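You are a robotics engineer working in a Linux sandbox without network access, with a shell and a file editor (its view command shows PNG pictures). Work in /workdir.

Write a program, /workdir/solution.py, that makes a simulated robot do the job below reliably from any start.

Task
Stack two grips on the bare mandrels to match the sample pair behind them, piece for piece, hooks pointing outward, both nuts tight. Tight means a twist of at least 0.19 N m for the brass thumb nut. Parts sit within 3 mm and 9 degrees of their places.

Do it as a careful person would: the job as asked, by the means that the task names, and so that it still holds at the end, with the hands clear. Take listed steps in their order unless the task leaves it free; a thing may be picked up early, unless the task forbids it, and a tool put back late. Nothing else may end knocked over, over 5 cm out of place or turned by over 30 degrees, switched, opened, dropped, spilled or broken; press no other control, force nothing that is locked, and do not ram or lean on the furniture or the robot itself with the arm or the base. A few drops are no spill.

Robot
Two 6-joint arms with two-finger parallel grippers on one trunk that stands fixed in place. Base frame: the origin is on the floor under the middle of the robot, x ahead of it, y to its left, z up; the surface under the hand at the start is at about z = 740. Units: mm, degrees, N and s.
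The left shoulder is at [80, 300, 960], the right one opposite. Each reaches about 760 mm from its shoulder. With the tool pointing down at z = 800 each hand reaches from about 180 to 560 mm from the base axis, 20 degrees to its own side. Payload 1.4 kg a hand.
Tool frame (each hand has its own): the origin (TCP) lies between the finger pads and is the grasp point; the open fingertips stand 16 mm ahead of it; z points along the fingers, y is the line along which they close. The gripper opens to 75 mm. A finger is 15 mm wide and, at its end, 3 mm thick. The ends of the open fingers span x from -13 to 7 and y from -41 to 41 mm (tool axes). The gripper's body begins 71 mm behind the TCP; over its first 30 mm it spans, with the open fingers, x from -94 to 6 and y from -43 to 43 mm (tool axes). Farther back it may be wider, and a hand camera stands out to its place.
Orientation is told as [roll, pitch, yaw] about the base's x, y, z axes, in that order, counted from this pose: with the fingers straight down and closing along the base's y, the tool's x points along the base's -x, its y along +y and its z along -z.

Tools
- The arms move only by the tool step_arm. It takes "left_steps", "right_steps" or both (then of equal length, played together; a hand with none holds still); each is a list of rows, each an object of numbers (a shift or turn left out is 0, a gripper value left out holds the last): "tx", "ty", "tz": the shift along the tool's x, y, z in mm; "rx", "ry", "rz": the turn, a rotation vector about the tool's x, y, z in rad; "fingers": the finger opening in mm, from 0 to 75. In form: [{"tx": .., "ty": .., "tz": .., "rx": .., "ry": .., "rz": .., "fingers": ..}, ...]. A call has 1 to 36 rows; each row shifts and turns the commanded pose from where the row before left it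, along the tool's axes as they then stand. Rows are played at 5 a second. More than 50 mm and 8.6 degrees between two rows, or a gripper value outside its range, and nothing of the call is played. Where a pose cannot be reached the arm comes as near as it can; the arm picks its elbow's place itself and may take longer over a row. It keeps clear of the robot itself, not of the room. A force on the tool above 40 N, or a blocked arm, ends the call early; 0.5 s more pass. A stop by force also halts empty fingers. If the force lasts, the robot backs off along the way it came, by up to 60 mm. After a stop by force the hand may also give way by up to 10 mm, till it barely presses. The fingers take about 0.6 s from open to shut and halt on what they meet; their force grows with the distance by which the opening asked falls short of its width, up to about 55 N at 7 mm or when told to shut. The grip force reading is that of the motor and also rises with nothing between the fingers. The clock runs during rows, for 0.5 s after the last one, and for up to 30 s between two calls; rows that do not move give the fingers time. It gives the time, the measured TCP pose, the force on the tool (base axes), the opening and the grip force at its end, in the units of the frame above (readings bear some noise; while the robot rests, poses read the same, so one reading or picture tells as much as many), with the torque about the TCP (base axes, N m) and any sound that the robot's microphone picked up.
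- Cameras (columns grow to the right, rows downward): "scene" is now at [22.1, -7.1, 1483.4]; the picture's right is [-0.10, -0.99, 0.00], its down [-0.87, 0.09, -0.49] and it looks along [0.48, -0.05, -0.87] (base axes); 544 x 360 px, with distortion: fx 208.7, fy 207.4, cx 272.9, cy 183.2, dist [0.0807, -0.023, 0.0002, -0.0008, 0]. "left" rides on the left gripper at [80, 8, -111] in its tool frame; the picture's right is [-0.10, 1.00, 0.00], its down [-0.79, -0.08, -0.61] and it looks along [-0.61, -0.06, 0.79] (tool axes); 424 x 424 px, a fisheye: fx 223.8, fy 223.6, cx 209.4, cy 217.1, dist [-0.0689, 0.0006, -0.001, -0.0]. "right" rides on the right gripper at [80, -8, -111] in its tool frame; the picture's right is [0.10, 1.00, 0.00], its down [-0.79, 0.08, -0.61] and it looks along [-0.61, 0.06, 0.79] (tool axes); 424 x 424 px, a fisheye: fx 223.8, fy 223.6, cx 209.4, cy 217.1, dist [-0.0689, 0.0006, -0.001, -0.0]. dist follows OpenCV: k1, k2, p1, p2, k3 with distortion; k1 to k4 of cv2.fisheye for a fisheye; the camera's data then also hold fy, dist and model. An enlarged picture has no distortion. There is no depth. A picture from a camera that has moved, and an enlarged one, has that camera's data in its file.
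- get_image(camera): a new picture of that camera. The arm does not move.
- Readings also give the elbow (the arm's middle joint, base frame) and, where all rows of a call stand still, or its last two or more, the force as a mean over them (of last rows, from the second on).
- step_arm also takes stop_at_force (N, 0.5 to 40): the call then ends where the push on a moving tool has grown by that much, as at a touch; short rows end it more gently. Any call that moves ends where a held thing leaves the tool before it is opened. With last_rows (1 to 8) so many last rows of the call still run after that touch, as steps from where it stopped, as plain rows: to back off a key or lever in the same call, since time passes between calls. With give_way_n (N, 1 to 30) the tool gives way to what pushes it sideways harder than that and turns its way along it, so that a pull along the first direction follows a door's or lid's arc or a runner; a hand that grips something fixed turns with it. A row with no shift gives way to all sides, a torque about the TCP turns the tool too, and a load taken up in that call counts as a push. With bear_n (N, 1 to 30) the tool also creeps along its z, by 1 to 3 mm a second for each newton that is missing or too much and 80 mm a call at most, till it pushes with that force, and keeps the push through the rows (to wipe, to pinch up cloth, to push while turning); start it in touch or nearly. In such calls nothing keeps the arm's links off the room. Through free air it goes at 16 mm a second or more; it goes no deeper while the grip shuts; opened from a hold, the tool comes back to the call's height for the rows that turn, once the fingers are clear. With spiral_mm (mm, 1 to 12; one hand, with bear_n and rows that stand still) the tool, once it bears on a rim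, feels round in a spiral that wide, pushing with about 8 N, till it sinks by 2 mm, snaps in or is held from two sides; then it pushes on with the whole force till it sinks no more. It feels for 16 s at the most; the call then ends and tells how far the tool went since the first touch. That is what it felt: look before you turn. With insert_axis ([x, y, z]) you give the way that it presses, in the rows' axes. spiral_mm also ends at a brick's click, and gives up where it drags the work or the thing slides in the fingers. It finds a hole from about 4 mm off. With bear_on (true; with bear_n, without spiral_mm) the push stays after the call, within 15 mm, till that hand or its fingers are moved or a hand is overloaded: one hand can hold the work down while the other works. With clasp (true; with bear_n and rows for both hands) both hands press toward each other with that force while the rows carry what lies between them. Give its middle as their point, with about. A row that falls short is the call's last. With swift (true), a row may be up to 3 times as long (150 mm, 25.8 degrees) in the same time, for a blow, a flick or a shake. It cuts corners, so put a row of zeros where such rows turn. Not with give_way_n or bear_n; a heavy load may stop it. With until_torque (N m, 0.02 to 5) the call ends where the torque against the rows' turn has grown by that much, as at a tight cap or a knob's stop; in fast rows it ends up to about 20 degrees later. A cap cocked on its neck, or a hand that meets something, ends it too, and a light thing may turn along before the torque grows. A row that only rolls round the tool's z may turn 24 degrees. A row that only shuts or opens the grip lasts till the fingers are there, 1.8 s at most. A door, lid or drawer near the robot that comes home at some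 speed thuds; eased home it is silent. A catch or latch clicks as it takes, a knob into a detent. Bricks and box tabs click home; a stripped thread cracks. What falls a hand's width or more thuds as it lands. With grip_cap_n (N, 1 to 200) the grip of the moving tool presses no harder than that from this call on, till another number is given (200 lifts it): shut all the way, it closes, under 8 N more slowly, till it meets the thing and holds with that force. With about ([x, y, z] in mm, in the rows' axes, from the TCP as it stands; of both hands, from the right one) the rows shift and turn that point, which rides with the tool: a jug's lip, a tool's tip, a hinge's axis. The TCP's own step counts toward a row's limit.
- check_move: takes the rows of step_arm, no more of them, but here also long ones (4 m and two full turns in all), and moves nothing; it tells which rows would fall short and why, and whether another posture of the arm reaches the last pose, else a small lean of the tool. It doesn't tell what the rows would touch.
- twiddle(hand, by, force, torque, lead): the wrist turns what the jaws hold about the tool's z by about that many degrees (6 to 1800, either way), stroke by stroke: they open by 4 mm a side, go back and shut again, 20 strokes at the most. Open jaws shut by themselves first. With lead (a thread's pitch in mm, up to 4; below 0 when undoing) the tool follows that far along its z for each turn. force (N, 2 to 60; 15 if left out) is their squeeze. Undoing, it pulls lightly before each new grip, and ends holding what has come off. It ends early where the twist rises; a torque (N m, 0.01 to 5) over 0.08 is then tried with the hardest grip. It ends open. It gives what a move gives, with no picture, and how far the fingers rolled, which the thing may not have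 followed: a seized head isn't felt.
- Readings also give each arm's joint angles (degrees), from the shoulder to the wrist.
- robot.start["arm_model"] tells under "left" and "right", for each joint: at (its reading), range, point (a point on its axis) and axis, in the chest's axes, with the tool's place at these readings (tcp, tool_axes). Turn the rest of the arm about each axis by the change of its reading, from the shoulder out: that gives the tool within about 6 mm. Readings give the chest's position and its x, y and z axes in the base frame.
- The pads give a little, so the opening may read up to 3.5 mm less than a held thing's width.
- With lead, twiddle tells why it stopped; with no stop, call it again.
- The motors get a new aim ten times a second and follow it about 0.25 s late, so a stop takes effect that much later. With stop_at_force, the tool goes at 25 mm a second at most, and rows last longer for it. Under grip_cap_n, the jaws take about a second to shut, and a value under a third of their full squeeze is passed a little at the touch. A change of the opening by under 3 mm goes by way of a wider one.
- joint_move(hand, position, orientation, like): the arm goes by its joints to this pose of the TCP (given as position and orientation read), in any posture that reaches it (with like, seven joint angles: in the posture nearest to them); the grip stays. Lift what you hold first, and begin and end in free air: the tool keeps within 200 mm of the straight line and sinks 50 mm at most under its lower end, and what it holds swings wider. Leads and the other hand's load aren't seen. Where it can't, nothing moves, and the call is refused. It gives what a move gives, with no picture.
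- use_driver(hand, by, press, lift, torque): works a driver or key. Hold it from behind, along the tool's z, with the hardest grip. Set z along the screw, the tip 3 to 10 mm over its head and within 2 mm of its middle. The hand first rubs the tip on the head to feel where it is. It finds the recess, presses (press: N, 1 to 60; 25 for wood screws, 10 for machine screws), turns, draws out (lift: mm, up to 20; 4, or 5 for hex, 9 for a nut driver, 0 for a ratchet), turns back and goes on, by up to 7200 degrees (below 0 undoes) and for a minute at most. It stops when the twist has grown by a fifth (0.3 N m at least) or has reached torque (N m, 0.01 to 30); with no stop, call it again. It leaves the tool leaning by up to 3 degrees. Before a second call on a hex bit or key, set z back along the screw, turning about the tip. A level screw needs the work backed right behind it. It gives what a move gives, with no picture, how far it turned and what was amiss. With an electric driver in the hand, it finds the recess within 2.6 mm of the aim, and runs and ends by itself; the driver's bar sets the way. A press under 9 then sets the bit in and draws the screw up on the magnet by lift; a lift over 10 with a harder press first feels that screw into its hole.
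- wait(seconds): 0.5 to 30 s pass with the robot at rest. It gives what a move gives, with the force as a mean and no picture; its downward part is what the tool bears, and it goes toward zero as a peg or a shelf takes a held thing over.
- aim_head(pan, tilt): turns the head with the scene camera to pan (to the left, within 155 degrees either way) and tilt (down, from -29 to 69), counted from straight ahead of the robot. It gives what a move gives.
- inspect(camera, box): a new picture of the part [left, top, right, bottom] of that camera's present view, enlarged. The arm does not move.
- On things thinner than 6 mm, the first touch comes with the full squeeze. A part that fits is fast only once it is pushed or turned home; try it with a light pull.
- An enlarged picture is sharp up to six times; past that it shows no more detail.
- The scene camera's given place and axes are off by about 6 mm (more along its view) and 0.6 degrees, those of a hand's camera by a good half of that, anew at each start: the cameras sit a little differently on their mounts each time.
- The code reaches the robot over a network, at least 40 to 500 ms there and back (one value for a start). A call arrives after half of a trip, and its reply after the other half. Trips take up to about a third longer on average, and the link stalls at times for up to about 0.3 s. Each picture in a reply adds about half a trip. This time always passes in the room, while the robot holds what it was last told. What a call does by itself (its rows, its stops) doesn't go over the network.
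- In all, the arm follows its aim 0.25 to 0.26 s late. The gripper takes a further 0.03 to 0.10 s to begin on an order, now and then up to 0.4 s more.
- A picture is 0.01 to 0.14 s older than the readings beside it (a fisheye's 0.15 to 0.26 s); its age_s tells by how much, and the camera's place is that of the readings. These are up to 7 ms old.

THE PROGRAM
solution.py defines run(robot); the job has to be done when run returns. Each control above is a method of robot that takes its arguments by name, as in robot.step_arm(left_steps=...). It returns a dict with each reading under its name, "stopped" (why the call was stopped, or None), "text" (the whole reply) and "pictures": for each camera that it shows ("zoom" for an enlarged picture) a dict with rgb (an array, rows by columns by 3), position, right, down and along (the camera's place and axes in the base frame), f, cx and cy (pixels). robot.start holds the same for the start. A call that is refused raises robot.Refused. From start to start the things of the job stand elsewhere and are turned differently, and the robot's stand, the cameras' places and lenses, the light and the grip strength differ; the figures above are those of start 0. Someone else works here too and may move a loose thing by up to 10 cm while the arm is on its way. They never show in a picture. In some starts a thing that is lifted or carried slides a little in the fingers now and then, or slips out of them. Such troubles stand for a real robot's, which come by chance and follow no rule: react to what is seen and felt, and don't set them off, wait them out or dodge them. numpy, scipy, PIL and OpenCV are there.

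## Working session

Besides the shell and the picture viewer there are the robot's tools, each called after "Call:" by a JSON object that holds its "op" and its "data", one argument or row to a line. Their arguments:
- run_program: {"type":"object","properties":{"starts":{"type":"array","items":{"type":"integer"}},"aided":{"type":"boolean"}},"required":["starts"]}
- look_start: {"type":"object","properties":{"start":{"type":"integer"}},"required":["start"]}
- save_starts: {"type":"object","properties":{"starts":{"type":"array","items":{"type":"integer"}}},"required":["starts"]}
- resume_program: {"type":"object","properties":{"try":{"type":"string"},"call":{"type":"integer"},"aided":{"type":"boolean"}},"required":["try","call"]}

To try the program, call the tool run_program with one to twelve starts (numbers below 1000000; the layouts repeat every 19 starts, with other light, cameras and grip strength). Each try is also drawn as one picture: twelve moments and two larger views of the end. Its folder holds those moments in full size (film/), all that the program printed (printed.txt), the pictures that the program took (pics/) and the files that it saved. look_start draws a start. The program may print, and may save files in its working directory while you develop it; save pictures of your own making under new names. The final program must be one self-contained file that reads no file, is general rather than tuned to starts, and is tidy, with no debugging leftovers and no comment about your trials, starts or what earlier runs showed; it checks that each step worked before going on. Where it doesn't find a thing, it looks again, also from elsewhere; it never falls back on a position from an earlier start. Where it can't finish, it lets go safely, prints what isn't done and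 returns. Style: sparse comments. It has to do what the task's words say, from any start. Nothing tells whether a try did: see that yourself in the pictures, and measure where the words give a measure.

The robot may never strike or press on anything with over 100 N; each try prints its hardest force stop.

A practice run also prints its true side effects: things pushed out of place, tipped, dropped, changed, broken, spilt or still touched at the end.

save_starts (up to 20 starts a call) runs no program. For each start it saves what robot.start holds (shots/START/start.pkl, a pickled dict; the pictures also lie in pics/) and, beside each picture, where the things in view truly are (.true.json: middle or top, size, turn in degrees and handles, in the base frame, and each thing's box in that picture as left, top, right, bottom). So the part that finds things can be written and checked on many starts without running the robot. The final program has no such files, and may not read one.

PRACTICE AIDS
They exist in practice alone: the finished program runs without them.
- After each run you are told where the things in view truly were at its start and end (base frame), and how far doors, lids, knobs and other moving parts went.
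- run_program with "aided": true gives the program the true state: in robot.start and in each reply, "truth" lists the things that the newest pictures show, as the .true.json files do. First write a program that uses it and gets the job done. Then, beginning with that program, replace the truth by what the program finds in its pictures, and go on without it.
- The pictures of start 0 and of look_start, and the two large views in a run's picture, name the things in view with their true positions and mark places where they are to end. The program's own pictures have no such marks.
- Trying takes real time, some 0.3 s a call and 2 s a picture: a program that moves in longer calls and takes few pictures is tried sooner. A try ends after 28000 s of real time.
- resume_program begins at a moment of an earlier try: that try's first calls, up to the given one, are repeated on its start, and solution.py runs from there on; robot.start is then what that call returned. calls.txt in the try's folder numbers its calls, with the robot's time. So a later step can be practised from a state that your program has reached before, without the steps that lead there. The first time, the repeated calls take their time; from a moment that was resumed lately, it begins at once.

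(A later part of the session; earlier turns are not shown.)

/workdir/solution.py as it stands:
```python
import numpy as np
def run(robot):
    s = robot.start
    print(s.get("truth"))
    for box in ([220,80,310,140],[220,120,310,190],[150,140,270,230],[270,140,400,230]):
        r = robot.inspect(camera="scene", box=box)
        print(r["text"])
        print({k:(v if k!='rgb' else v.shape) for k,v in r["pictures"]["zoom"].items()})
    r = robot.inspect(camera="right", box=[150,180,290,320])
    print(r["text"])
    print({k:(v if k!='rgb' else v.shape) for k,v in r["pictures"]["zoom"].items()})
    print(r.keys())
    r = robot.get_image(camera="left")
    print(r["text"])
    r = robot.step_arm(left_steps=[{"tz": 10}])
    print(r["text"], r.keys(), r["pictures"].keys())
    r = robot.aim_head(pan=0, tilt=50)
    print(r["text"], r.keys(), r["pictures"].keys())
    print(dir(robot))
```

```bash
cd /workdir; ls -R runs/003_start0; cat runs/003_start0/calls.txt; cut -c1-600 runs/003_start0/printed.txt | head -60; cat runs/003_start0/pics/001*.json
```

```text
runs/003_start0:
calls.txt
film
film.png
pics
printed.txt
solution.py

runs/003_start0/film:
00_0s.png
01_0s.png
02_0s.png
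03_0s.png
04_0s.png
05_0s.png
06_3s.png
07_3s.png
08_3s.png
09_3s.png
10_3s.png
11_3s.png

runs/003_start0/pics:
000_left.json
000_left.png
000_right.json
000_right.png
000_scene.json
000_scene.png
001_zoom.json
001_zoom.png
002_zoom.json
002_zoom.png
003_zoom.json
003_zoom.png
004_zoom.json
004_zoom.png
005_zoom.json
005_zoom.png
006_left.json
006_left.png
1 0.1 s inspect
2 0.2 s inspect
3 0.4 s inspect
4 0.5 s inspect
5 0.7 s inspect
6 0.8 s get_image
7 1.7 s step_arm
8 2.9 s aim_head
[{'name': 'brass ferrule', 'centre': [578.0, 14.0, 748.0], 'size': [36.0, 28.0, 16.0], 'yaw': 123.0, 'tilt': 0, 'foot_top_z': [740.0, 756.0]}, {'name': 'black horn ring', 'centre': [673.0, -214.0, 744.0], 'size': [36.0, 28.0, 8.0], 'yaw': -156.0, 'tilt': 0, 'foot_top_z': [740.0, 748.0]}, {'name': 'white bone ring', 'centre': [550.0, -107.0, 744.0], 'size': [36.0, 28.0, 8.0], 'yaw': 37.0, 'tilt': 0, 'foot_top_z': [740.0, 748.0]}, {'name': 'dark grip block', 'centre': [399.0, -75.0, 760.0], 'size': [40.0, 32.0, 40.0], 'yaw': 84.0, 'tilt': 0, 'foot_top_z': [740.0, 780.0]}, {'name': 'white bone ri
6.08 times; it has an f, cx and cy of its own
{'position': array([  22.1,   -7.1, 1483.4]), 'right': array([-0.1035, -0.9946,  0.    ]), 'down': array([-0.8694,  0.0905, -0.4857]), 'along': array([ 0.4831, -0.0503, -0.8741]), 'f': 1269.7, 'cx': 319.2, 'cy': 620.6, 'age_s': 0.044, 'rgb': (358, 544, 3)}
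5.12 times; it has an f, cx and cy of its own
{'position': array([  22.1,   -7.1, 1483.4]), 'right': array([-0.1035, -0.9946,  0.    ]), 'down': array([-0.8694,  0.0905, -0.4857]), 'along': array([ 0.4831, -0.0503, -0.8741]), 'f': 1068.7, 'cx': 311.9, 'cy': 323.3, 'age_s': 0.042, 'rgb': (358, 544, 3)}
3.97 times; it has an f, cx and cy of its own
{'position': array([  22.1,   -7.1, 1483.4]), 'right': array([-0.1035, -0.9946,  0.    ]), 'down': array([-0.8694,  0.0905, -0.4857]), 'along': array([ 0.4831, -0.0503, -0.8741]), 'f': 828.7, 'cx': 515.7, 'cy': 172.1, 'age_s': 0.049, 'rgb': (358, 544, 3)}
3.97 times; it has an f, cx and cy of its own
{'position': array([  22.1,   -7.1, 1483.4]), 'right': array([-0.1035, -0.9946,  0.    ]), 'down': array([-0.8694,  0.0905, -0.4857]), 'along': array([ 0.4831, -0.0503, -0.8741]), 'f': 828.7, 'cx': 31.3, 'cy': 172.1, 'age_s': 0.046, 'rgb': (358, 544, 3)}
2.62 times; it has an f, cx and cy of its own
{'position': array([ 217. , -163.5, 1141.4]), 'right': array([-0.0983,  0.9952,  0.003 ]), 'down': array([0.7784, 0.075 , 0.6233]), 'along': array([ 0.62  ,  0.0637, -0.782 ]), 'f': 587.3, 'cx': 176.7, 'cy': 106.0, 'age_s': 0.217, 'rgb': (424, 424, 3)}
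dict_keys(['stopped', 'text', '2.62 times; it has an f, cx and cy of its own', 'truth', 'pictures'])
taken
t: 1.7
left_position: [310.4, 299.4, 1019.3]
left_orientation: [-0.4, -0.4, 0.0]
left_wrist_force: [2.0, 0.3, 1.6]
left_wrist_torque: [0.02, 0.06, 0.0]
left_grip_width: 74.8
left_gripper_force: 0.1
left_joint angles: [-0.1, 5.0, 0.0, 90.3, 84.3, 89.6, -0.1]
left_elbow: [103.8, 299.8, 1223.4]
right_position: [298.4, -155.8, 1031.1]
right_orientation: [0.3, -0.8, 0.0]
right_wrist_force: [1.1, 0.5, -0.8]
right_wrist_torque: [-0.02, -0.01, 0.01]
right_grip_width: 75.0
right_gripper_force: 0.0
right_joint angles: [27.1, 10.2, 0.0, 81.6, 87.4, 90.1, 27.1]
right_elbow: [119.1, -271.9, 1218.5]
left joints allow a turn about the tool's z of: [120.0, -120.0]
chest position: [-0.1, 0.1, 960.0]
chest axes: [[1.0, 0.0, 0.0], [0.0, 1.0, 0.0], [0.0, 0.0, 1.0]]
head pan, tilt: [-5.9, 60.9] dict_keys(['stopped', 'text', 't', 'left_position', 'left_orientation', 'left_wrist_force', 'left_wrist_torque', 'left_grip_width', 'left_gripper_force', 'left_joint angles', 'left_elbow', 'right_position', 'right_orientation', 'right_wrist_force', 'right_wrist_torque', 'right_grip_width', 'right_gripper_force', 'right_joint angles', 'right_elbow', "left joints allow a turn about the tool's z of", 'chest position', 'chest axes', 'head pan, tilt', 'truth', 'pictures']) dict_keys([])
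t: 2.9
left_position: [309.6, 299.8, 1019.3]
left_orientation: [-0.4, -0.2, 0.1]
left_wrist_force: [0.5, 0.6, 1.6]
left_wrist_torque: [-0.05, 0.05, 0.0]
left_grip_width: 74.8
left_gripper_force: 0.1
left_joint angles: [-0.2, 5.0, 0.0, 90.4, 84.4, 89.6, -0.1]
left_elbow: [103.8, 299.8, 1223.4]
right_position: [298.4, -155.8, 1031.1]
right_orientation: [0.3, -0.8, 0.0]
right_wrist_force: [0.6, 0.6, -0.1]
right_wrist_torque: [0.02, 0.0, 0.01]
right_grip_width: 75.0
right_gripper_force: 0.0
right_joint angles: [27.1, 10.2, 0.0, 81.6, 87.4, 90.1, 27.1]
right_elbow: [119.1, -271.9, 1218.5]
chest position: [-0.1, 0.1, 960.0]
chest axes: [[1.0, 0.0, 0.0], [0.0, 1.0, 0.0], [0.0, 0.0, 1.0]]
head pan, tilt: [0.1, 50.1] dict_keys(['stopped', 'text', 't', 'left_position', 'left_orientation', 'left_wrist_force', 'left_wrist_torque', 'left_grip_width', 'left_gripper_force', 'left_joint angles', 'left_elbow', 'right_position', 'right_orientation', 'right_wrist_force', 'right_wrist_torque', 'right_grip_width', 'right_gripper_force', 'right_joint angles', 'right_elbow', 'chest position', 'chest axes', 'head pan, tilt', 'truth', 'pictures']) dict_keys([])
['Refused', '__class__', '__delattr__', '__dict__', '__dir__', '__doc__', '__eq__', '__firstlineno__', '__format__', '__ge__', '__getattr__', '__getattribute__', '__getstate__', '__gt__', '__hash__', '__init__', '__init_subclass__', '__le__', '__lt__', '__module__', '__ne__', '__new__', '__reduce__', '__reduce_ex__', '__repr__', '__setattr__', '__sizeof__', '__static_attributes__', '__str__', '__subclasshook__', '__weakref__', '_answer', '_n', 'start']
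{"position": [22.1, -7.1, 1483.4], "right": [-0.1035, -0.9946, 0.0], "down": [-0.8694, 0.0905, -0.4857], "along": [0.4831, -0.0503, -0.8741], "f": 1269.7, "cx": 319.2, "cy": 620.6, "age_s": 0.044}
```

View /workdir/runs/003_start0/film.png

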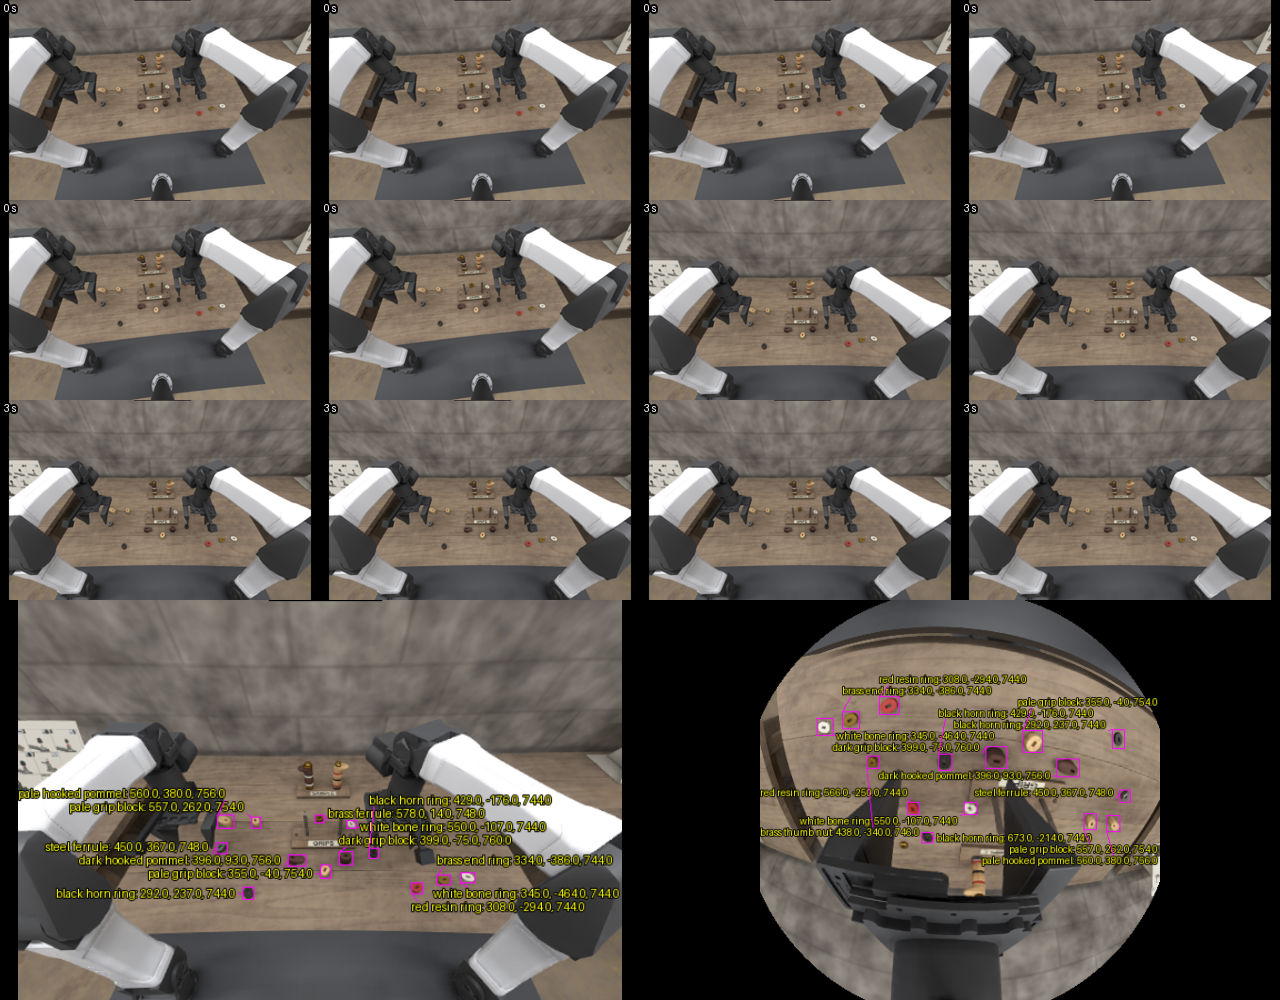

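```bash
cd /workdir; cat > mont.py <<'EOF'
import sys, cv2, numpy as np
def mont(files, out, cols=2, scale=1.0, label=True):
    ims=[cv2.imread(f) if isinstance(f,str) else f for f in files]
    ims=[cv2.resize(i,None,fx=scale,fy=scale,interpolation=cv2.INTER_CUBIC) if scale!=1 else i.copy() for i in ims]
    if label:
        for k,(i,f) in enumerate(zip(ims,files)):
            if isinstance(f,str): cv2.putText(i,'/'.join(f.split('/')[-3::2]),(3,12),0,0.4,(0,255,255),1)
    h=max(i.shape[0] for i in ims); w=max(i.shape[1] for i in ims)
    rows=(len(ims)+cols-1)//cols
    M=np.zeros((rows*h,cols*w,3),np.uint8)
    for k,i in enumerate(ims):
        r,c=divmod(k,cols); M[r*h:r*h+i.shape[0],c*w:c*w+i.shape[1]]=i
    cv2.imwrite(out,M)
if __name__=='__main__':
    mont(sys.argv[4:],sys.argv[1],int(sys.argv[2]),float(sys.argv[3]))
EOF
mkdir -p v; python3 mont.py v/a.png 2 1.5 runs/003_start0/pics/00[1-4]_zoom.png
```

```text
(no output)
```

View /workdir/v/a.png

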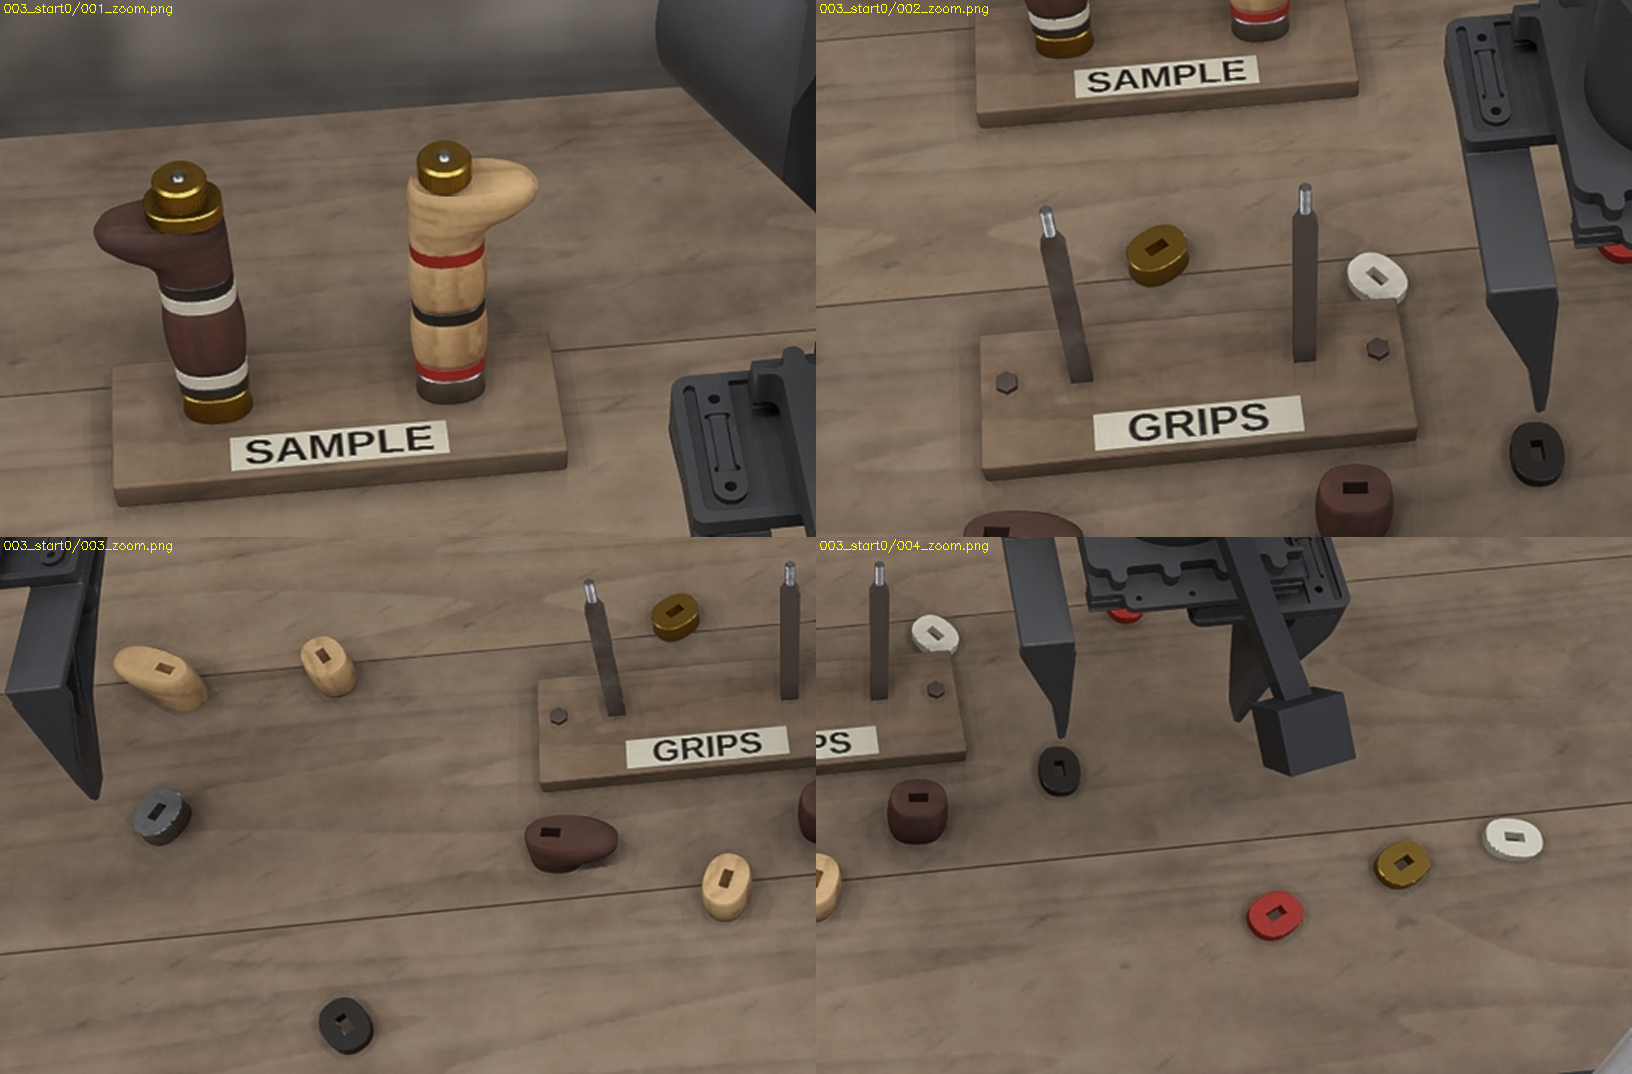

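```bash
cd /workdir; cat > k0.py <<'EOF'
import pickle, numpy as np
from scipy.spatial.transform import Rotation as Ro
np.set_printoptions(precision=3,suppress=True)
for s in (0,1,2,3):
  st=pickle.load(open('shots/%d/start.pkl'%s,'rb'))
  for h in ('left','right'):
    m=st['arm_model'][h]
    P=np.array(m['point']);A=np.array(m['axis']);q=np.radians(m['at'])
    R=np.eye(3);t=np.zeros(3);PP=[];AA=[]
    for i in range(7):
        PP.append(R@P[i]+t);AA.append(R@A[i])
        if i==2: continue
        Ri=Ro.from_rotvec(-q[i]*A[i]/np.linalg.norm(A[i])).as_matrix()
        t=R@(P[i]-Ri@P[i])+t;R=R@Ri
    print(s,h,np.array(PP).round(1).tolist(),np.array(AA).round(3).tolist(),R@m['tcp']+t,(R@np.array(m['tool_axes']).T).T.round(3).tolist(), st['chest position'])
EOF
python3 k0.py
```

```text
0 left [[60.0, 300.0, -40.9], [80.0, 299.9, 0.0], [80.0, 299.9, 0.0], [80.0, 300.0, 264.0], [20.1, 300.0, 509.0], [-19.4, 300.0, 583.0], [20.1, 264.7, 582.9]] [[0.0, 0.0, -1.0], [0.0, 1.0, 0.0], [0.0, 0.0, 0.0], [0.0, 1.0, 0.0], [0.0, 1.0, -0.0], [-1.0, 0.0, 0.0], [0.0, 1.0, -0.0]] [ 63.991 133.741 582.984] [[1.0, -0.0, -0.0], [0.0, 0.0, 1.0], [-0.0, -1.0, 0.0]] [-0.1, 0.1, 960.0]
0 right [[60.0, -300.0, -40.9], [80.0, -300.0, 0.0], [80.0, -300.0, 0.0], [80.0, -300.0, 264.0], [20.0, -300.0, 509.0], [-19.5, -300.0, 583.0], [20.0, -264.6, 583.0]] [[0.0, 0.0, 1.0], [-0.0, 1.0, 0.0], [0.0, 0.0, 0.0], [-0.0, 1.0, -0.0], [-0.0, 1.0, -0.0], [1.0, -0.0, 0.0], [0.0, 1.0, 0.0]] [  64.023 -133.733  582.967] [[1.0, -0.0, 0.0], [0.0, 0.0, -1.0], [0.0, 1.0, 0.0]] [-0.1, 0.1, 960.0]
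1 left [[60.0, 300.0, -40.9], [80.0, 300.0, -0.0], [80.0, 300.0, -0.0], [80.0, 300.0, 264.0], [20.0, 300.0, 509.0], [-19.6, 300.0, 583.0], [19.9, 264.6, 583.0]] [[0.0, 0.0, -1.0], [0.0, 1.0, 0.0], [0.0, 0.0, 0.0], [0.0, 1.0, -0.0], [0.0, 1.0, -0.0], [-1.0, 0.0, -0.0], [-0.0, 1.0, 0.0]] [ 63.932 133.639 583.007] [[1.0, 0.0, 0.0], [-0.0, -0.0, 1.0], [0.0, -1.0, -0.0]] [-0.1, 0.0, 960.0]
1 right [[60.0, -300.0, -40.9], [80.0, -299.9, 0.0], [80.0, -299.9, 0.0], [80.0, -300.0, 264.0], [20.0, -300.0, 509.0], [-19.5, -300.0, 582.9], [20.0, -264.7, 582.9]] [[0.0, 0.0, 1.0], [0.0, 1.0, 0.0], [0.0, 0.0, 0.0], [0.0, 1.0, 0.0], [0.0, 1.0, 0.0], [1.0, -0.0, 0.0], [0.0, 1.0, -0.0]] [  63.975 -133.717  582.861] [[1.0, -0.0, -0.0], [-0.0, -0.0, -1.0], [0.0, 1.0, -0.0]] [-0.1, 0.0, 960.0]
2 left [[60.0, 300.0, -40.9], [80.0, 299.9, 0.0], [80.0, 299.9, 0.0], [80.1, 300.0, 264.0], [20.1, 299.9, 509.0], [-19.5, 300.0, 583.0], [20.0, 264.7, 583.0]] [[0.0, 0.0, -1.0], [0.0, 1.0, 0.0], [0.0, 0.0, 0.0], [0.0, 1.0, -0.0], [0.0, 1.0, -0.0], [-1.0, 0.0, 0.0], [0.0, 1.0, 0.0]] [ 64.04  133.62  582.985] [[1.0, -0.0, -0.0], [0.0, -0.0, 1.0], [-0.0, -1.0, -0.0]] [-0.1, 0.1, 959.9]
2 right [[60.0, -300.0, -40.9], [80.0, -300.0, 0.0], [80.0, -300.0, 0.0], [80.0, -300.0, 264.0], [20.0, -300.0, 509.0], [-19.5, -299.9, 583.0], [20.0, -264.6, 583.0]] [[0.0, 0.0, 1.0], [-0.0, 1.0, 0.0], [0.0, 0.0, 0.0], [-0.0, 1.0, -0.0], [-0.0, 1.0, 0.0], [1.0, 0.0, -0.0], [-0.0, 1.0, 0.0]] [  63.996 -133.621  582.966] [[1.0, 0.0, -0.0], [-0.0, 0.0, -1.0], [-0.0, 1.0, 0.0]] [-0.1, 0.1, 959.9]
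3 left [[60.0, 300.0, -40.9], [80.0, 300.0, 0.0], [80.0, 300.0, 0.0], [80.0, 299.9, 264.0], [20.0, 300.0, 509.0], [-19.5, 300.1, 583.0], [20.0, 264.7, 582.9]] [[0.0, 0.0, -1.0], [0.0, 1.0, 0.0], [0.0, 0.0, 0.0], [0.0, 1.0, -0.0], [0.0, 1.0, -0.0], [-1.0, 0.0, 0.0], [0.0, 1.0, 0.0]] [ 64.003 133.73  582.976] [[1.0, -0.0, -0.0], [0.0, -0.0, 1.0], [-0.0, -1.0, -0.0]] [0.0, -0.2, 959.9]
3 right [[60.0, -300.0, -40.9], [80.0, -299.9, 0.0], [80.0, -299.9, 0.0], [80.0, -300.0, 264.0], [20.0, -300.0, 509.0], [-19.6, -300.0, 583.0], [19.9, -264.7, 582.9]] [[0.0, 0.0, 1.0], [0.0, 1.0, 0.0], [0.0, 0.0, 0.0], [0.0, 1.0, 0.0], [0.0, 1.0, 0.0], [1.0, -0.0, -0.0], [-0.0, 1.0, 0.0]] [  63.961 -133.584  582.939] [[1.0, 0.0, -0.0], [-0.0, 0.0, -1.0], [-0.0, 1.0, 0.0]] [0.0, -0.2, 959.9]
```

```bash
cd /workdir; python3 mont.py v/a.png 4 0.85 $(for i in $(seq 0 18); do echo shots/$i/pics/000_scene.png; done)
```

```text
(no output)
```

View /workdir/v/a.png

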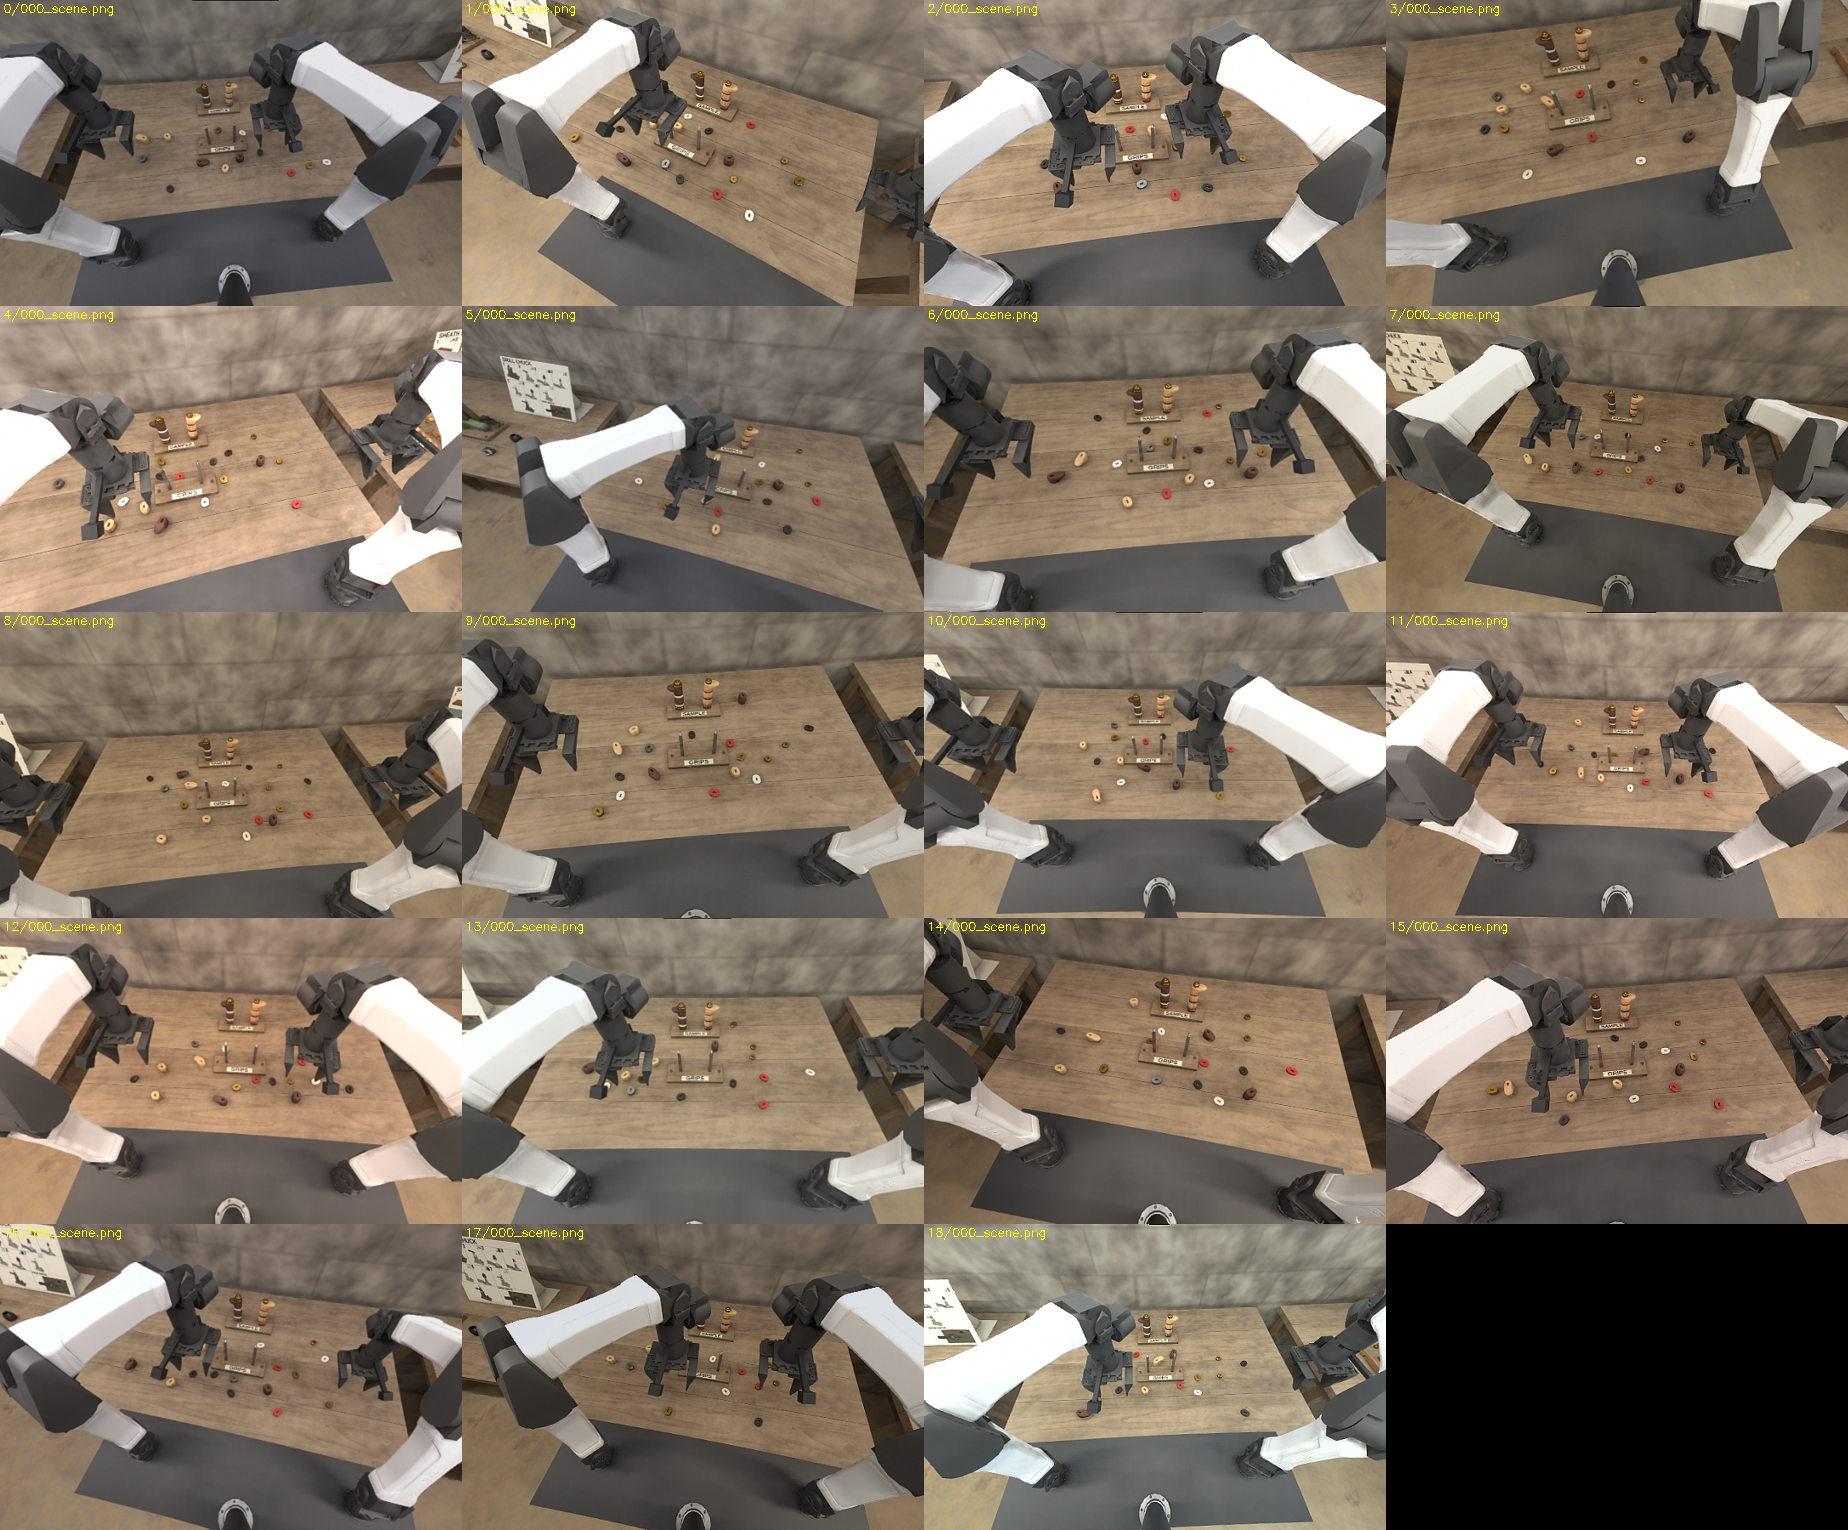

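```bash
mkdir -p /workdir/src; cd /workdir; cat > src/a_geom.py <<'EOF'
import math

import cv2
import numpy as np
from scipy import ndimage, optimize
from scipy.spatial.transform import Rotation

SIDES = {"left": 1.0, "right": -1.0}
UP = np.array([0.0, 0.0, 1.0])
DOWN_TOOL = np.diag([-1.0, 1.0, -1.0])


# ---------------------------------------------------------------- geometry

def rot(axis, deg):
    c, s = math.cos(math.radians(deg)), math.sin(math.radians(deg))
    if axis == "x":
        return np.array([[1, 0, 0], [0, c, -s], [0, s, c]])
    if axis == "y":
        return np.array([[c, 0, s], [0, 1, 0], [-s, 0, c]])
    return np.array([[c, -s, 0], [s, c, 0], [0, 0, 1]])


def expm(v):
    return cv2.Rodrigues(np.asarray(v, float).reshape(3, 1))[0]


def logm(R):
    return Rotation.from_matrix(R).as_rotvec()


def pose(R=None, p=(0, 0, 0)):
    T = np.eye(4)
    if R is not None:
        T[:3, :3] = R
    T[:3, 3] = p
    return T


def inv(T):
    return pose(T[:3, :3].T, -T[:3, :3].T @ T[:3, 3])


def apply(T, pts):
    return np.asarray(pts, float) @ T[:3, :3].T + T[:3, 3]


def shifted(T, d):
    return pose(T[:3, :3], T[:3, 3] + d)


def unit(v):
    v = np.asarray(v, float)
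    return v / (np.linalg.norm(v, axis=-1, keepdims=True) + 1e-12)


def wrap(a, period=360.0):
    return (a + period / 2) % period - period / 2


def angle_between(Ra, Rb):
    return math.degrees(np.linalg.norm(logm(Ra.T @ Rb)))


def yaw_of(T):
    return math.degrees(math.atan2(T[1, 0], T[0, 0]))


def tilt_of(T):
    return math.degrees(math.acos(np.clip(T[2, 2], -1, 1)))


def tool_axes(heading, lean=0.0):
    """Fingers down, then leant by `lean` toward `heading`; they close across the heading."""
    return rot("z", heading) @ rot("y", -lean) @ DOWN_TOOL


# -------------------------------------------------------------- kinematics

UPPER, FORE, WRIST = 264.0, math.hypot(60.0, 245.0), 74.0
FORE_BEND = math.degrees(math.atan2(60.0, 245.0))
HAND = np.array([44.0, 0.0, 166.3])
Q_LOW = np.array([-148.0, -88.0, 2.0, -88.0, 2.0, -118.0])
Q_HIGH = np.array([173.0, 118.0, 175.0, 88.0, 178.0, 118.0])


def chain(side, q):
    """Tool pose, and a point and the axis of each of the six joints."""
    s = -SIDES[side]
    p0 = np.array([60.0, -300.0 * s, 960.0])
    R = rot("z", s * q[0])
    across = R[:, 1]
    p1 = p0 + 20.0 * R[:, 0]
    R = R @ rot("y", q[1])
    p2 = p1 + UPPER * R[:, 2]
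    R = R @ rot("y", q[2])
    p3 = p2 + R @ [-60.0, 0.0, 245.0]
    R = R @ rot("y", q[3])
    p4 = p3 + WRIST * R[:, 2]
    a4 = s * R[:, 0]
    R = R @ rot("x", s * (q[4] - 90.0)) @ rot("z", s * q[5])
    return (pose(R, p4 + R @ HAND), np.array([p0, p1, p2, p3, p4, p4]),
            np.array([s * UP, across, across, across, a4, s * R[:, 2]]))


def joints_for(side, T):
    """Joint angles for a tool pose, elbow up, and the arm's spare length in mm."""
    s = -SIDES[side]
    R = T[:3, :3]
    w = T[:3, 3] - R @ HAND - [60.0, -300.0 * s, 960.0]
    turn = math.degrees(math.atan2(w[1], w[0]))
    L = rot("z", -turn) @ R
    swing = -math.degrees(math.asin(max(-1.0, min(1.0, L[1, 2]))))
    pitch = math.degrees(math.atan2(L[0, 2], L[2, 2])) % 360.0
    roll = math.degrees(math.atan2(L[1, 0], L[1, 1]))
    r = math.hypot(w[0], w[1]) - 20.0 - WRIST * math.sin(math.radians(pitch))
    h = w[2] - WRIST * math.cos(math.radians(pitch))
    d = math.hypot(r, h)
    bend = math.acos(max(-1.0, min(1.0, (d * d - UPPER ** 2 - FORE ** 2) / (2 * UPPER * FORE))))
    lift = math.degrees(math.atan2(r, h) - math.atan2(FORE * math.sin(bend), UPPER + FORE * math.cos(bend)))
    elbow = math.degrees(bend) + FORE_BEND
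    return np.array([s * turn, lift, elbow, pitch - lift - elbow, 90.0 + s * swing, s * roll]), UPPER + FORE - d


def reach_margin(side, T):
    """Distance to the nearest limit, in degrees of a joint or mm of stretch."""
    q, spare = joints_for(side, T)
    return min(spare, (q - Q_LOW).min(), (Q_HIGH - q).min())
EOF
cat > k1.py <<'EOF'
exec(open('src/a_geom.py').read())
import pickle, json
np.set_printoptions(precision=1,suppress=True,linewidth=200)
for s in range(3):
    st=pickle.load(open('shots/%d/start.pkl'%s,'rb'))
    for h in SIDES:
        q=np.delete(st[h+'_joint angles'],2)
        T=chain(h,q)[0]
        o=st[h+'_orientation']
        T2=pose(rot('z',o[2])@rot('y',o[1])@rot('x',o[0])@DOWN_TOOL,st[h+'_position'])
        print(T[:3,3]-T2[:3,3],angle_between(T[:3,:3],T2[:3,:3]),joints_for(h,T2)[0]-q)
for z in (755,830,900,930):
  print('z',z)
  for lean in (-30,-15,0,10,20,30,40,45,50,60):
    row=[]
    for hd in (0,30,60,90,105,120,150,180):
        rs=[r for r in range(100,800,2) if reach_margin('right',pose(tool_axes(hd,lean),(60+r,-300,z)))>2]
        row.append('%3d-%3d'%(min(rs),max(rs)) if rs else '   -   ')
    print('%4d'%lean,'  '.join(row))
for s in range(19):
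    th={}
    for c in ['scene','left','right']:
        for t in json.load(open('shots/%d/pics/000_%s.true.json'%(s,c)))['things']: th[(t['name'],tuple(t['centre']))]=t
    d=sorted([(round(min(np.hypot(k[1][0]-60,k[1][1]-y) for y in (300,-300))),k[0]) for k in th])[::-1]
    print(s,d[:4],d[-1])
EOF
python3 k1.py
```

```text
[0.1 0.1 0.3] 0.0013291880731056416 [ 0.  -0.   0.1 -0.1 -0.   0. ]
[-0.1 -0.2  0.1] 0.113884684744827 [ 0.  -0.   0.  -0.1 -0.  -0.1]
[ 0.1 -0.4  0.1] 0.10994663487618063 [-0.1  0.1 -0.   0.1 -0.  -0.1]
[-0.1 -0.   0.2] 0.0017453177239175207 [ 0.  0. -0. -0. -0.  0.]
[-0.1 -0.4  0.2] 0.1870128760852993 [-0.1  0.1 -0.   0.1  0.   0. ]
[ 0.1 -0.2 -0.2] 0.054110460242837014 [ 0.   0.  -0.1  0.1 -0.1  0. ]
z 755
 -30 100-352  100-372  100-430  100-510  100-554  100-598     -        -   
 -15 100-426  100-440  100-472  100-522  100-550  122-578     -        -   
   0 100-488  100-494  100-508  100-530  110-542  122-552     -        -   
  10 104-530  104-530  106-532  106-532  106-532  108-172     -        -   
  20 148-572  142-568  124-552  100-530  100-520     -        -        -   
  30 194-614  178-604  132-572  108-526  302-504     -        -        -   
  40 236-654  210-638  116-590  196-518     -        -        -        -   
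  45 254-672  226-654  110-598  252-514     -        -        -        -   
  50 270-688  238-668  130-606  318-508     -        -        -        -   
  60 326-718  256-694  172-620     -        -        -        -        -   
z 830
 -30 100-320  100-340  100-406  100-504  100-550  100-594     -        -   
 -15 100-404  100-418  100-458  100-514  100-542  100-570  100-134     -   
   0 100-478  100-482  100-498  100-520  100-530  100-542     -        -   
  10 100-518  100-520  100-520  100-520  100-520  100-172     -        -   
  20 100-562  100-556  100-540  100-520  100-504     -        -        -   
  30 100-606  100-594  100-562  108-516  302-480     -        -        -   
  40 186-648  100-630  100-580  196-506     -        -        -        -   
  45 220-668  100-648  110-590  252-500     -        -        -        -   
  50 250-686  100-664  130-600  318-488     -        -        -        -   
  60 296-718  252-694  172-618     -        -        -        -        -   
z 900
 -30 100-252  100-276  100-354  100-476  100-534  100-578  100-184     -   
 -15 100-356  100-372  100-420  100-488  100-522  100-552  100-134     -   
   0 100-448  100-454  100-470  100-490  100-502  100-514     -        -   
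  10 100-498  100-498  100-498  100-490  100-484  100-172     -        -   
  20 100-542  100-536  100-520  100-488  100-462     -        -        -   
  30 100-586  100-574  100-540  108-480  302-430     -        -        -   
  40 100-630  100-614  100-562  196-466     -        -        -        -   
  45 116-652  100-632  110-572  252-456     -        -        -        -   
  50 140-672  104-650  130-582  318-440     -        -        -        -   
  60 184-710  124-686  172-604     -        -        -        -        -   
z 930
 -30 100-200  100-226  100-314  100-454  100-522  100-570  112-184     -   
 -15 100-320  100-338  100-390  100-466  100-504  100-538  102-134     -   
   0 100-428  100-432  100-448  100-470  100-482  100-492     -        -   
  10 100-484  100-484  100-480  100-468  100-460  100-172     -        -   
  20 100-528  100-522  100-506  100-464  100-432     -        -        -   
  30 100-574  100-562  100-528  108-456  302-392     -        -        -   
  40 100-620  100-602  104-550  196-438     -        -        -        -   
  45 100-642  102-622  114-562  252-422     -        -        -        -   
  50 124-664  112-642  130-572  318-398     -        -        -        -   
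  60 170-704  130-678  172-596     -        -        -        -        -   
0 [(619, 'black horn ring'), (592, 'brass ferrule'), (527, 'white bone ring'), (508, 'red resin ring')] (240, 'black horn ring')
1 [(633, 'red resin ring'), (527, 'white bone ring'), (512, 'pale hooked pommel'), (497, 'black horn ring')] (252, 'black horn ring')
2 [(615, 'white bone ring'), (607, 'red resin ring'), (581, 'brass end ring'), (567, 'pale grip block')] (264, 'black horn ring')
3 [(644, 'brass end ring'), (589, 'red resin ring'), (584, 'pale grip block'), (584, 'black horn ring')] (232, 'white bone ring')
4 [(603, 'brass ferrule'), (592, 'steel ferrule'), (591, 'black horn ring'), (583, 'black horn ring')] (279, 'red resin ring')
5 [(680, 'dark hooked pommel'), (614, 'white bone ring'), (613, 'pale hooked pommel'), (546, 'black horn ring')] (278, 'brass ferrule')
6 [(684, 'black horn ring'), (663, 'red resin ring'), (655, 'black horn ring'), (565, 'steel ferrule')] (333, 'white bone ring')
7 [(619, 'pale grip block'), (598, 'black horn ring'), (564, 'brass thumb nut'), (521, 'white bone ring')] (295, 'dark grip block')
8 [(631, 'black horn ring'), (593, 'dark hooked pommel'), (583, 'white bone ring'), (583, 'black horn ring')] (268, 'pale grip block')
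9 [(713, 'dark grip block'), (603, 'black horn ring'), (580, 'pale grip block'), (576, 'black horn ring')] (235, 'brass ferrule')
10 [(625, 'steel ferrule'), (619, 'black horn ring'), (584, 'brass thumb nut'), (569, 'red resin ring')] (226, 'pale hooked pommel')
11 [(700, 'pale grip block'), (560, 'black horn ring'), (550, 'brass end ring'), (545, 'brass thumb nut')] (305, 'red resin ring')
12 [(657, 'brass end ring'), (566, 'white bone ring'), (541, 'steel ferrule'), (466, 'red resin ring')] (256, 'pale grip block')
13 [(726, 'brass end ring'), (604, 'dark grip block'), (598, 'brass ferrule'), (574, 'brass thumb nut')] (292, 'red resin ring')
14 [(683, 'pale grip block'), (586, 'dark hooked pommel'), (584, 'white bone ring'), (576, 'brass thumb nut')] (312, 'white bone ring')
15 [(642, 'brass thumb nut'), (633, 'black horn ring'), (550, 'black horn ring'), (496, 'white bone ring')] (258, 'red resin ring')
16 [(623, 'white bone ring'), (543, 'white bone ring'), (508, 'red resin ring'), (505, 'brass ferrule')] (279, 'pale grip block')
17 [(664, 'brass end ring'), (651, 'black horn ring'), (588, 'black horn ring'), (576, 'white bone ring')] (250, 'brass ferrule')
18 [(654, 'brass ferrule'), (602, 'red resin ring'), (569, 'dark grip block'), (565, 'pale hooked pommel')] (230, 'dark hooked pommel')
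```

```bash
cd /workdir; cat > src/x_survey.py <<'EOF'
import pickle
def rpy(T):
    return [float(a) for a in Rotation.from_matrix(T[:3,:3]@DOWN_TOOL).as_euler("xyz",degrees=True)]
def run(robot):
    log={'start':robot.start,'pics':[]}
    for h,s in SIDES.items():
        a=s*70
        T=pose(tool_axes(a,10),(60+230*math.cos(math.radians(a)),s*300+230*math.sin(math.radians(a)),960))
        try:
            r=robot.joint_move(hand=h,position=T[:3,3].tolist(),orientation=rpy(T))
            print(h,T[:3,3],r[h+'_position'],r[h+'_orientation'],r[h+'_joint angles'],r['t'],r['stopped'])
        except robot.Refused as e: print(e)
    pan,tilt=robot.start['head pan, tilt']
    r=robot.aim_head(pan=pan,tilt=56)
    r=robot.get_image(camera='scene'); p=r['pictures']['scene']; log['scene']=p; log['truth']=r.get('truth')
    f=p['f']
    def px(X):
        d=np.array(X)-p['position']
        return np.array([p['cx']+f*(d@p['right'])/(d@p['along']),p['cy']+f*(d@p['down'])/(d@p['along'])])
    y0=475*math.tan(math.radians(pan))
    for X,w in (((480,y0,800),0.42),((750,y0,810),0.36)):
        c=px(X); w=max(w*f/2,45)
        r=robot.inspect(camera='scene',box=[int(c[0]-w),int(c[1]-w*.66),int(c[0]+w),int(c[1]+w*.66)])
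        log['pics'].append(r['pictures']['zoom'])
    pickle.dump(log,open('log.pkl','wb'))
EOF
cat src/a_geom.py src/x_survey.py > solution.py
```

```text
(no output)
```

Call:
{"op": "run_program", "data": {
  "starts": [1,5],
  "aided": true
}}

```text
start 1: the program ran to its end; ended at 5 s after 6 calls; force stops 0; side effects: none; picture: runs/004_start1/film.png
truly, at the start (base frame, mm): brass ferrule middle [270.0, 704.0, 748.0], turned 173.0 degrees; black horn ring middle [306.0, 244.0, 744.0], turned 35.0 degrees; white bone ring middle [583.0, 362.0, 744.0], turned -55.0 degrees; dark grip block middle [452.0, 116.0, 760.0], turned 105.0 degrees; white bone ring middle [297.0, -25.0, 744.0], turned -166.0 degrees; black horn ring middle [392.0, 578.0, 744.0], turned -92.0 degrees; dark hooked pommel middle [275.0, 471.0, 756.0], turned 80.0 degrees; brass end ring middle [497.0, -137.0, 744.0], turned -12.0 degrees; steel ferrule middle [333.0, 321.0, 748.0], turned -172.0 degrees; red resin ring middle [315.0, 99.0, 744.0], turned 42.0 degrees; pale grip block middle [473.0, 464.0, 754.0], turned 3.0 degrees; black horn ring middle [554.0, 248.0, 744.0], turned -39.0 degrees; pale grip block middle [504.0, 368.0, 754.0], turned -92.0 degrees; red resin ring middle [662.0, 105.0, 744.0], turned 80.0 degrees; pale hooked pommel middle [461.0, 619.0, 756.0], turned 145.0 degrees; brass thumb nut middle [394.0, 71.0, 746.0], turned -91.0 degrees
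truly, at the end (base frame, mm): brass ferrule middle [270.0, 704.0, 748.0], turned 173.0 degrees; black horn ring middle [306.0, 244.0, 744.0], turned 35.0 degrees; white bone ring middle [583.0, 362.0, 744.0], turned -55.0 degrees; dark grip block middle [452.0, 116.0, 760.0], turned 105.0 degrees; white bone ring middle [297.0, -25.0, 744.0], turned -166.0 degrees; black horn ring middle [392.0, 578.0, 744.0], turned -92.0 degrees; dark hooked pommel middle [275.0, 471.0, 756.0], turned 80.0 degrees; brass end ring middle [497.0, -137.0, 744.0], turned -12.0 degrees; steel ferrule middle [333.0, 321.0, 748.0], turned -172.0 degrees; red resin ring middle [315.0, 99.0, 744.0], turned 42.0 degrees; pale grip block middle [473.0, 464.0, 754.0], turned 3.0 degrees; black horn ring middle [554.0, 248.0, 744.0], turned -39.0 degrees; pale grip block middle [504.0, 368.0, 754.0], turned -92.0 degrees; red resin ring middle [662.0, 105.0, 744.0], turned 80.0 degrees; pale hooked pommel middle [461.0, 619.0, 756.0], turned 145.0 degrees; brass thumb nut middle [394.0, 71.0, 746.0], turned -91.0 degrees
left [138.66463296 516.12930278 960.        ] [138.8, 516.7, 959.7] [0.3, -10.1, 69.8] [-69.8, -8.7, 0.0, 116.3, 62.3, 90.3, 0.1] 1.6 None
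right [ 138.66463296 -516.12930278  960.        ] [138.3, -519.0, 960.2] [-0.2, -10.2, -69.5] [-70.1, -8.3, 0.0, 115.9, 62.2, 90.1, -0.6] 3.2 None

start 5: the program ran to its end; ended at 7 s after 6 calls; force stops 0; side effects: none; picture: runs/004_start5/film.png
truly, at the start (base frame, mm): brass ferrule middle [328.0, 225.0, 748.0], turned -109.0 degrees; black horn ring middle [459.0, -186.0, 744.0], turned -77.0 degrees; white bone ring middle [417.0, 393.0, 744.0], turned 66.0 degrees; dark grip block middle [544.0, -226.0, 760.0], turned 51.0 degrees; white bone ring middle [657.0, -157.0, 744.0], turned 143.0 degrees; black horn ring middle [552.0, 63.0, 744.0], turned 168.0 degrees; dark hooked pommel middle [740.0, 324.0, 756.0], turned -89.0 degrees; brass end ring middle [551.0, -150.0, 744.0], turned 115.0 degrees; steel ferrule middle [392.0, 72.0, 748.0], turned 113.0 degrees; red resin ring middle [360.0, 9.0, 744.0], turned 18.0 degrees; pale grip block middle [281.0, 6.0, 754.0], turned -2.0 degrees; black horn ring middle [359.0, -261.0, 744.0], turned -22.0 degrees; pale grip block middle [525.0, 136.0, 754.0], turned 101.0 degrees; red resin ring middle [514.0, -383.0, 744.0], turned 175.0 degrees; pale hooked pommel middle [625.0, 63.0, 756.0], turned -8.0 degrees; brass thumb nut middle [592.0, -358.0, 746.0], turned 156.0 degrees
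truly, at the end (base frame, mm): brass ferrule middle [328.0, 225.0, 748.0], turned -109.0 degrees; black horn ring middle [459.0, -186.0, 744.0], turned -77.0 degrees; white bone ring middle [417.0, 393.0, 744.0], turned 66.0 degrees; dark grip block middle [544.0, -226.0, 760.0], turned 51.0 degrees; white bone ring middle [657.0, -157.0, 744.0], turned 143.0 degrees; black horn ring middle [552.0, 63.0, 744.0], turned 168.0 degrees; dark hooked pommel middle [740.0, 324.0, 756.0], turned -89.0 degrees; brass end ring middle [551.0, -150.0, 744.0], turned 115.0 degrees; steel ferrule middle [392.0, 72.0, 748.0], turned 113.0 degrees; red resin ring middle [360.0, 9.0, 744.0], turned 18.0 degrees; pale grip block middle [281.0, 6.0, 754.0], turned -2.0 degrees; black horn ring middle [359.0, -261.0, 744.0], turned -22.0 degrees; pale grip block middle [525.0, 136.0, 754.0], turned 101.0 degrees; red resin ring middle [514.0, -383.0, 744.0], turned 175.0 degrees; pale hooked pommel middle [625.0, 63.0, 756.0], turned -8.0 degrees; brass thumb nut middle [592.0, -358.0, 746.0], turned 156.0 degrees
left [138.66463296 516.12930278 960.        ] [138.6, 517.1, 959.9] [0.3, -9.7, 70.2] [-70.0, -8.3, 0.0, 115.9, 62.6, 90.3, 0.3] 2.2 None
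right [ 138.66463296 -516.12930278  960.        ] [139.1, -517.1, 960.5] [-0.2, -9.8, -69.7] [-69.9, -8.3, 0.0, 115.8, 62.7, 90.1, -0.2] 3.7 None
```

```bash
cd /workdir; ls runs/004_start1 runs/004_start1/pics; python3 mont.py v/a.png 3 1 runs/004_start1/pics/00[4-6]*.png runs/004_start5/pics/00[4-6]*.png
```

```text
runs/004_start1:
calls.txt
film
film.png
log.pkl
pics
printed.txt
solution.py

runs/004_start1/pics:
000_left.json
000_left.png
000_right.json
000_right.png
000_scene.json
000_scene.png
004_scene.json
004_scene.png
005_zoom.json
005_zoom.png
006_zoom.json
006_zoom.png
```

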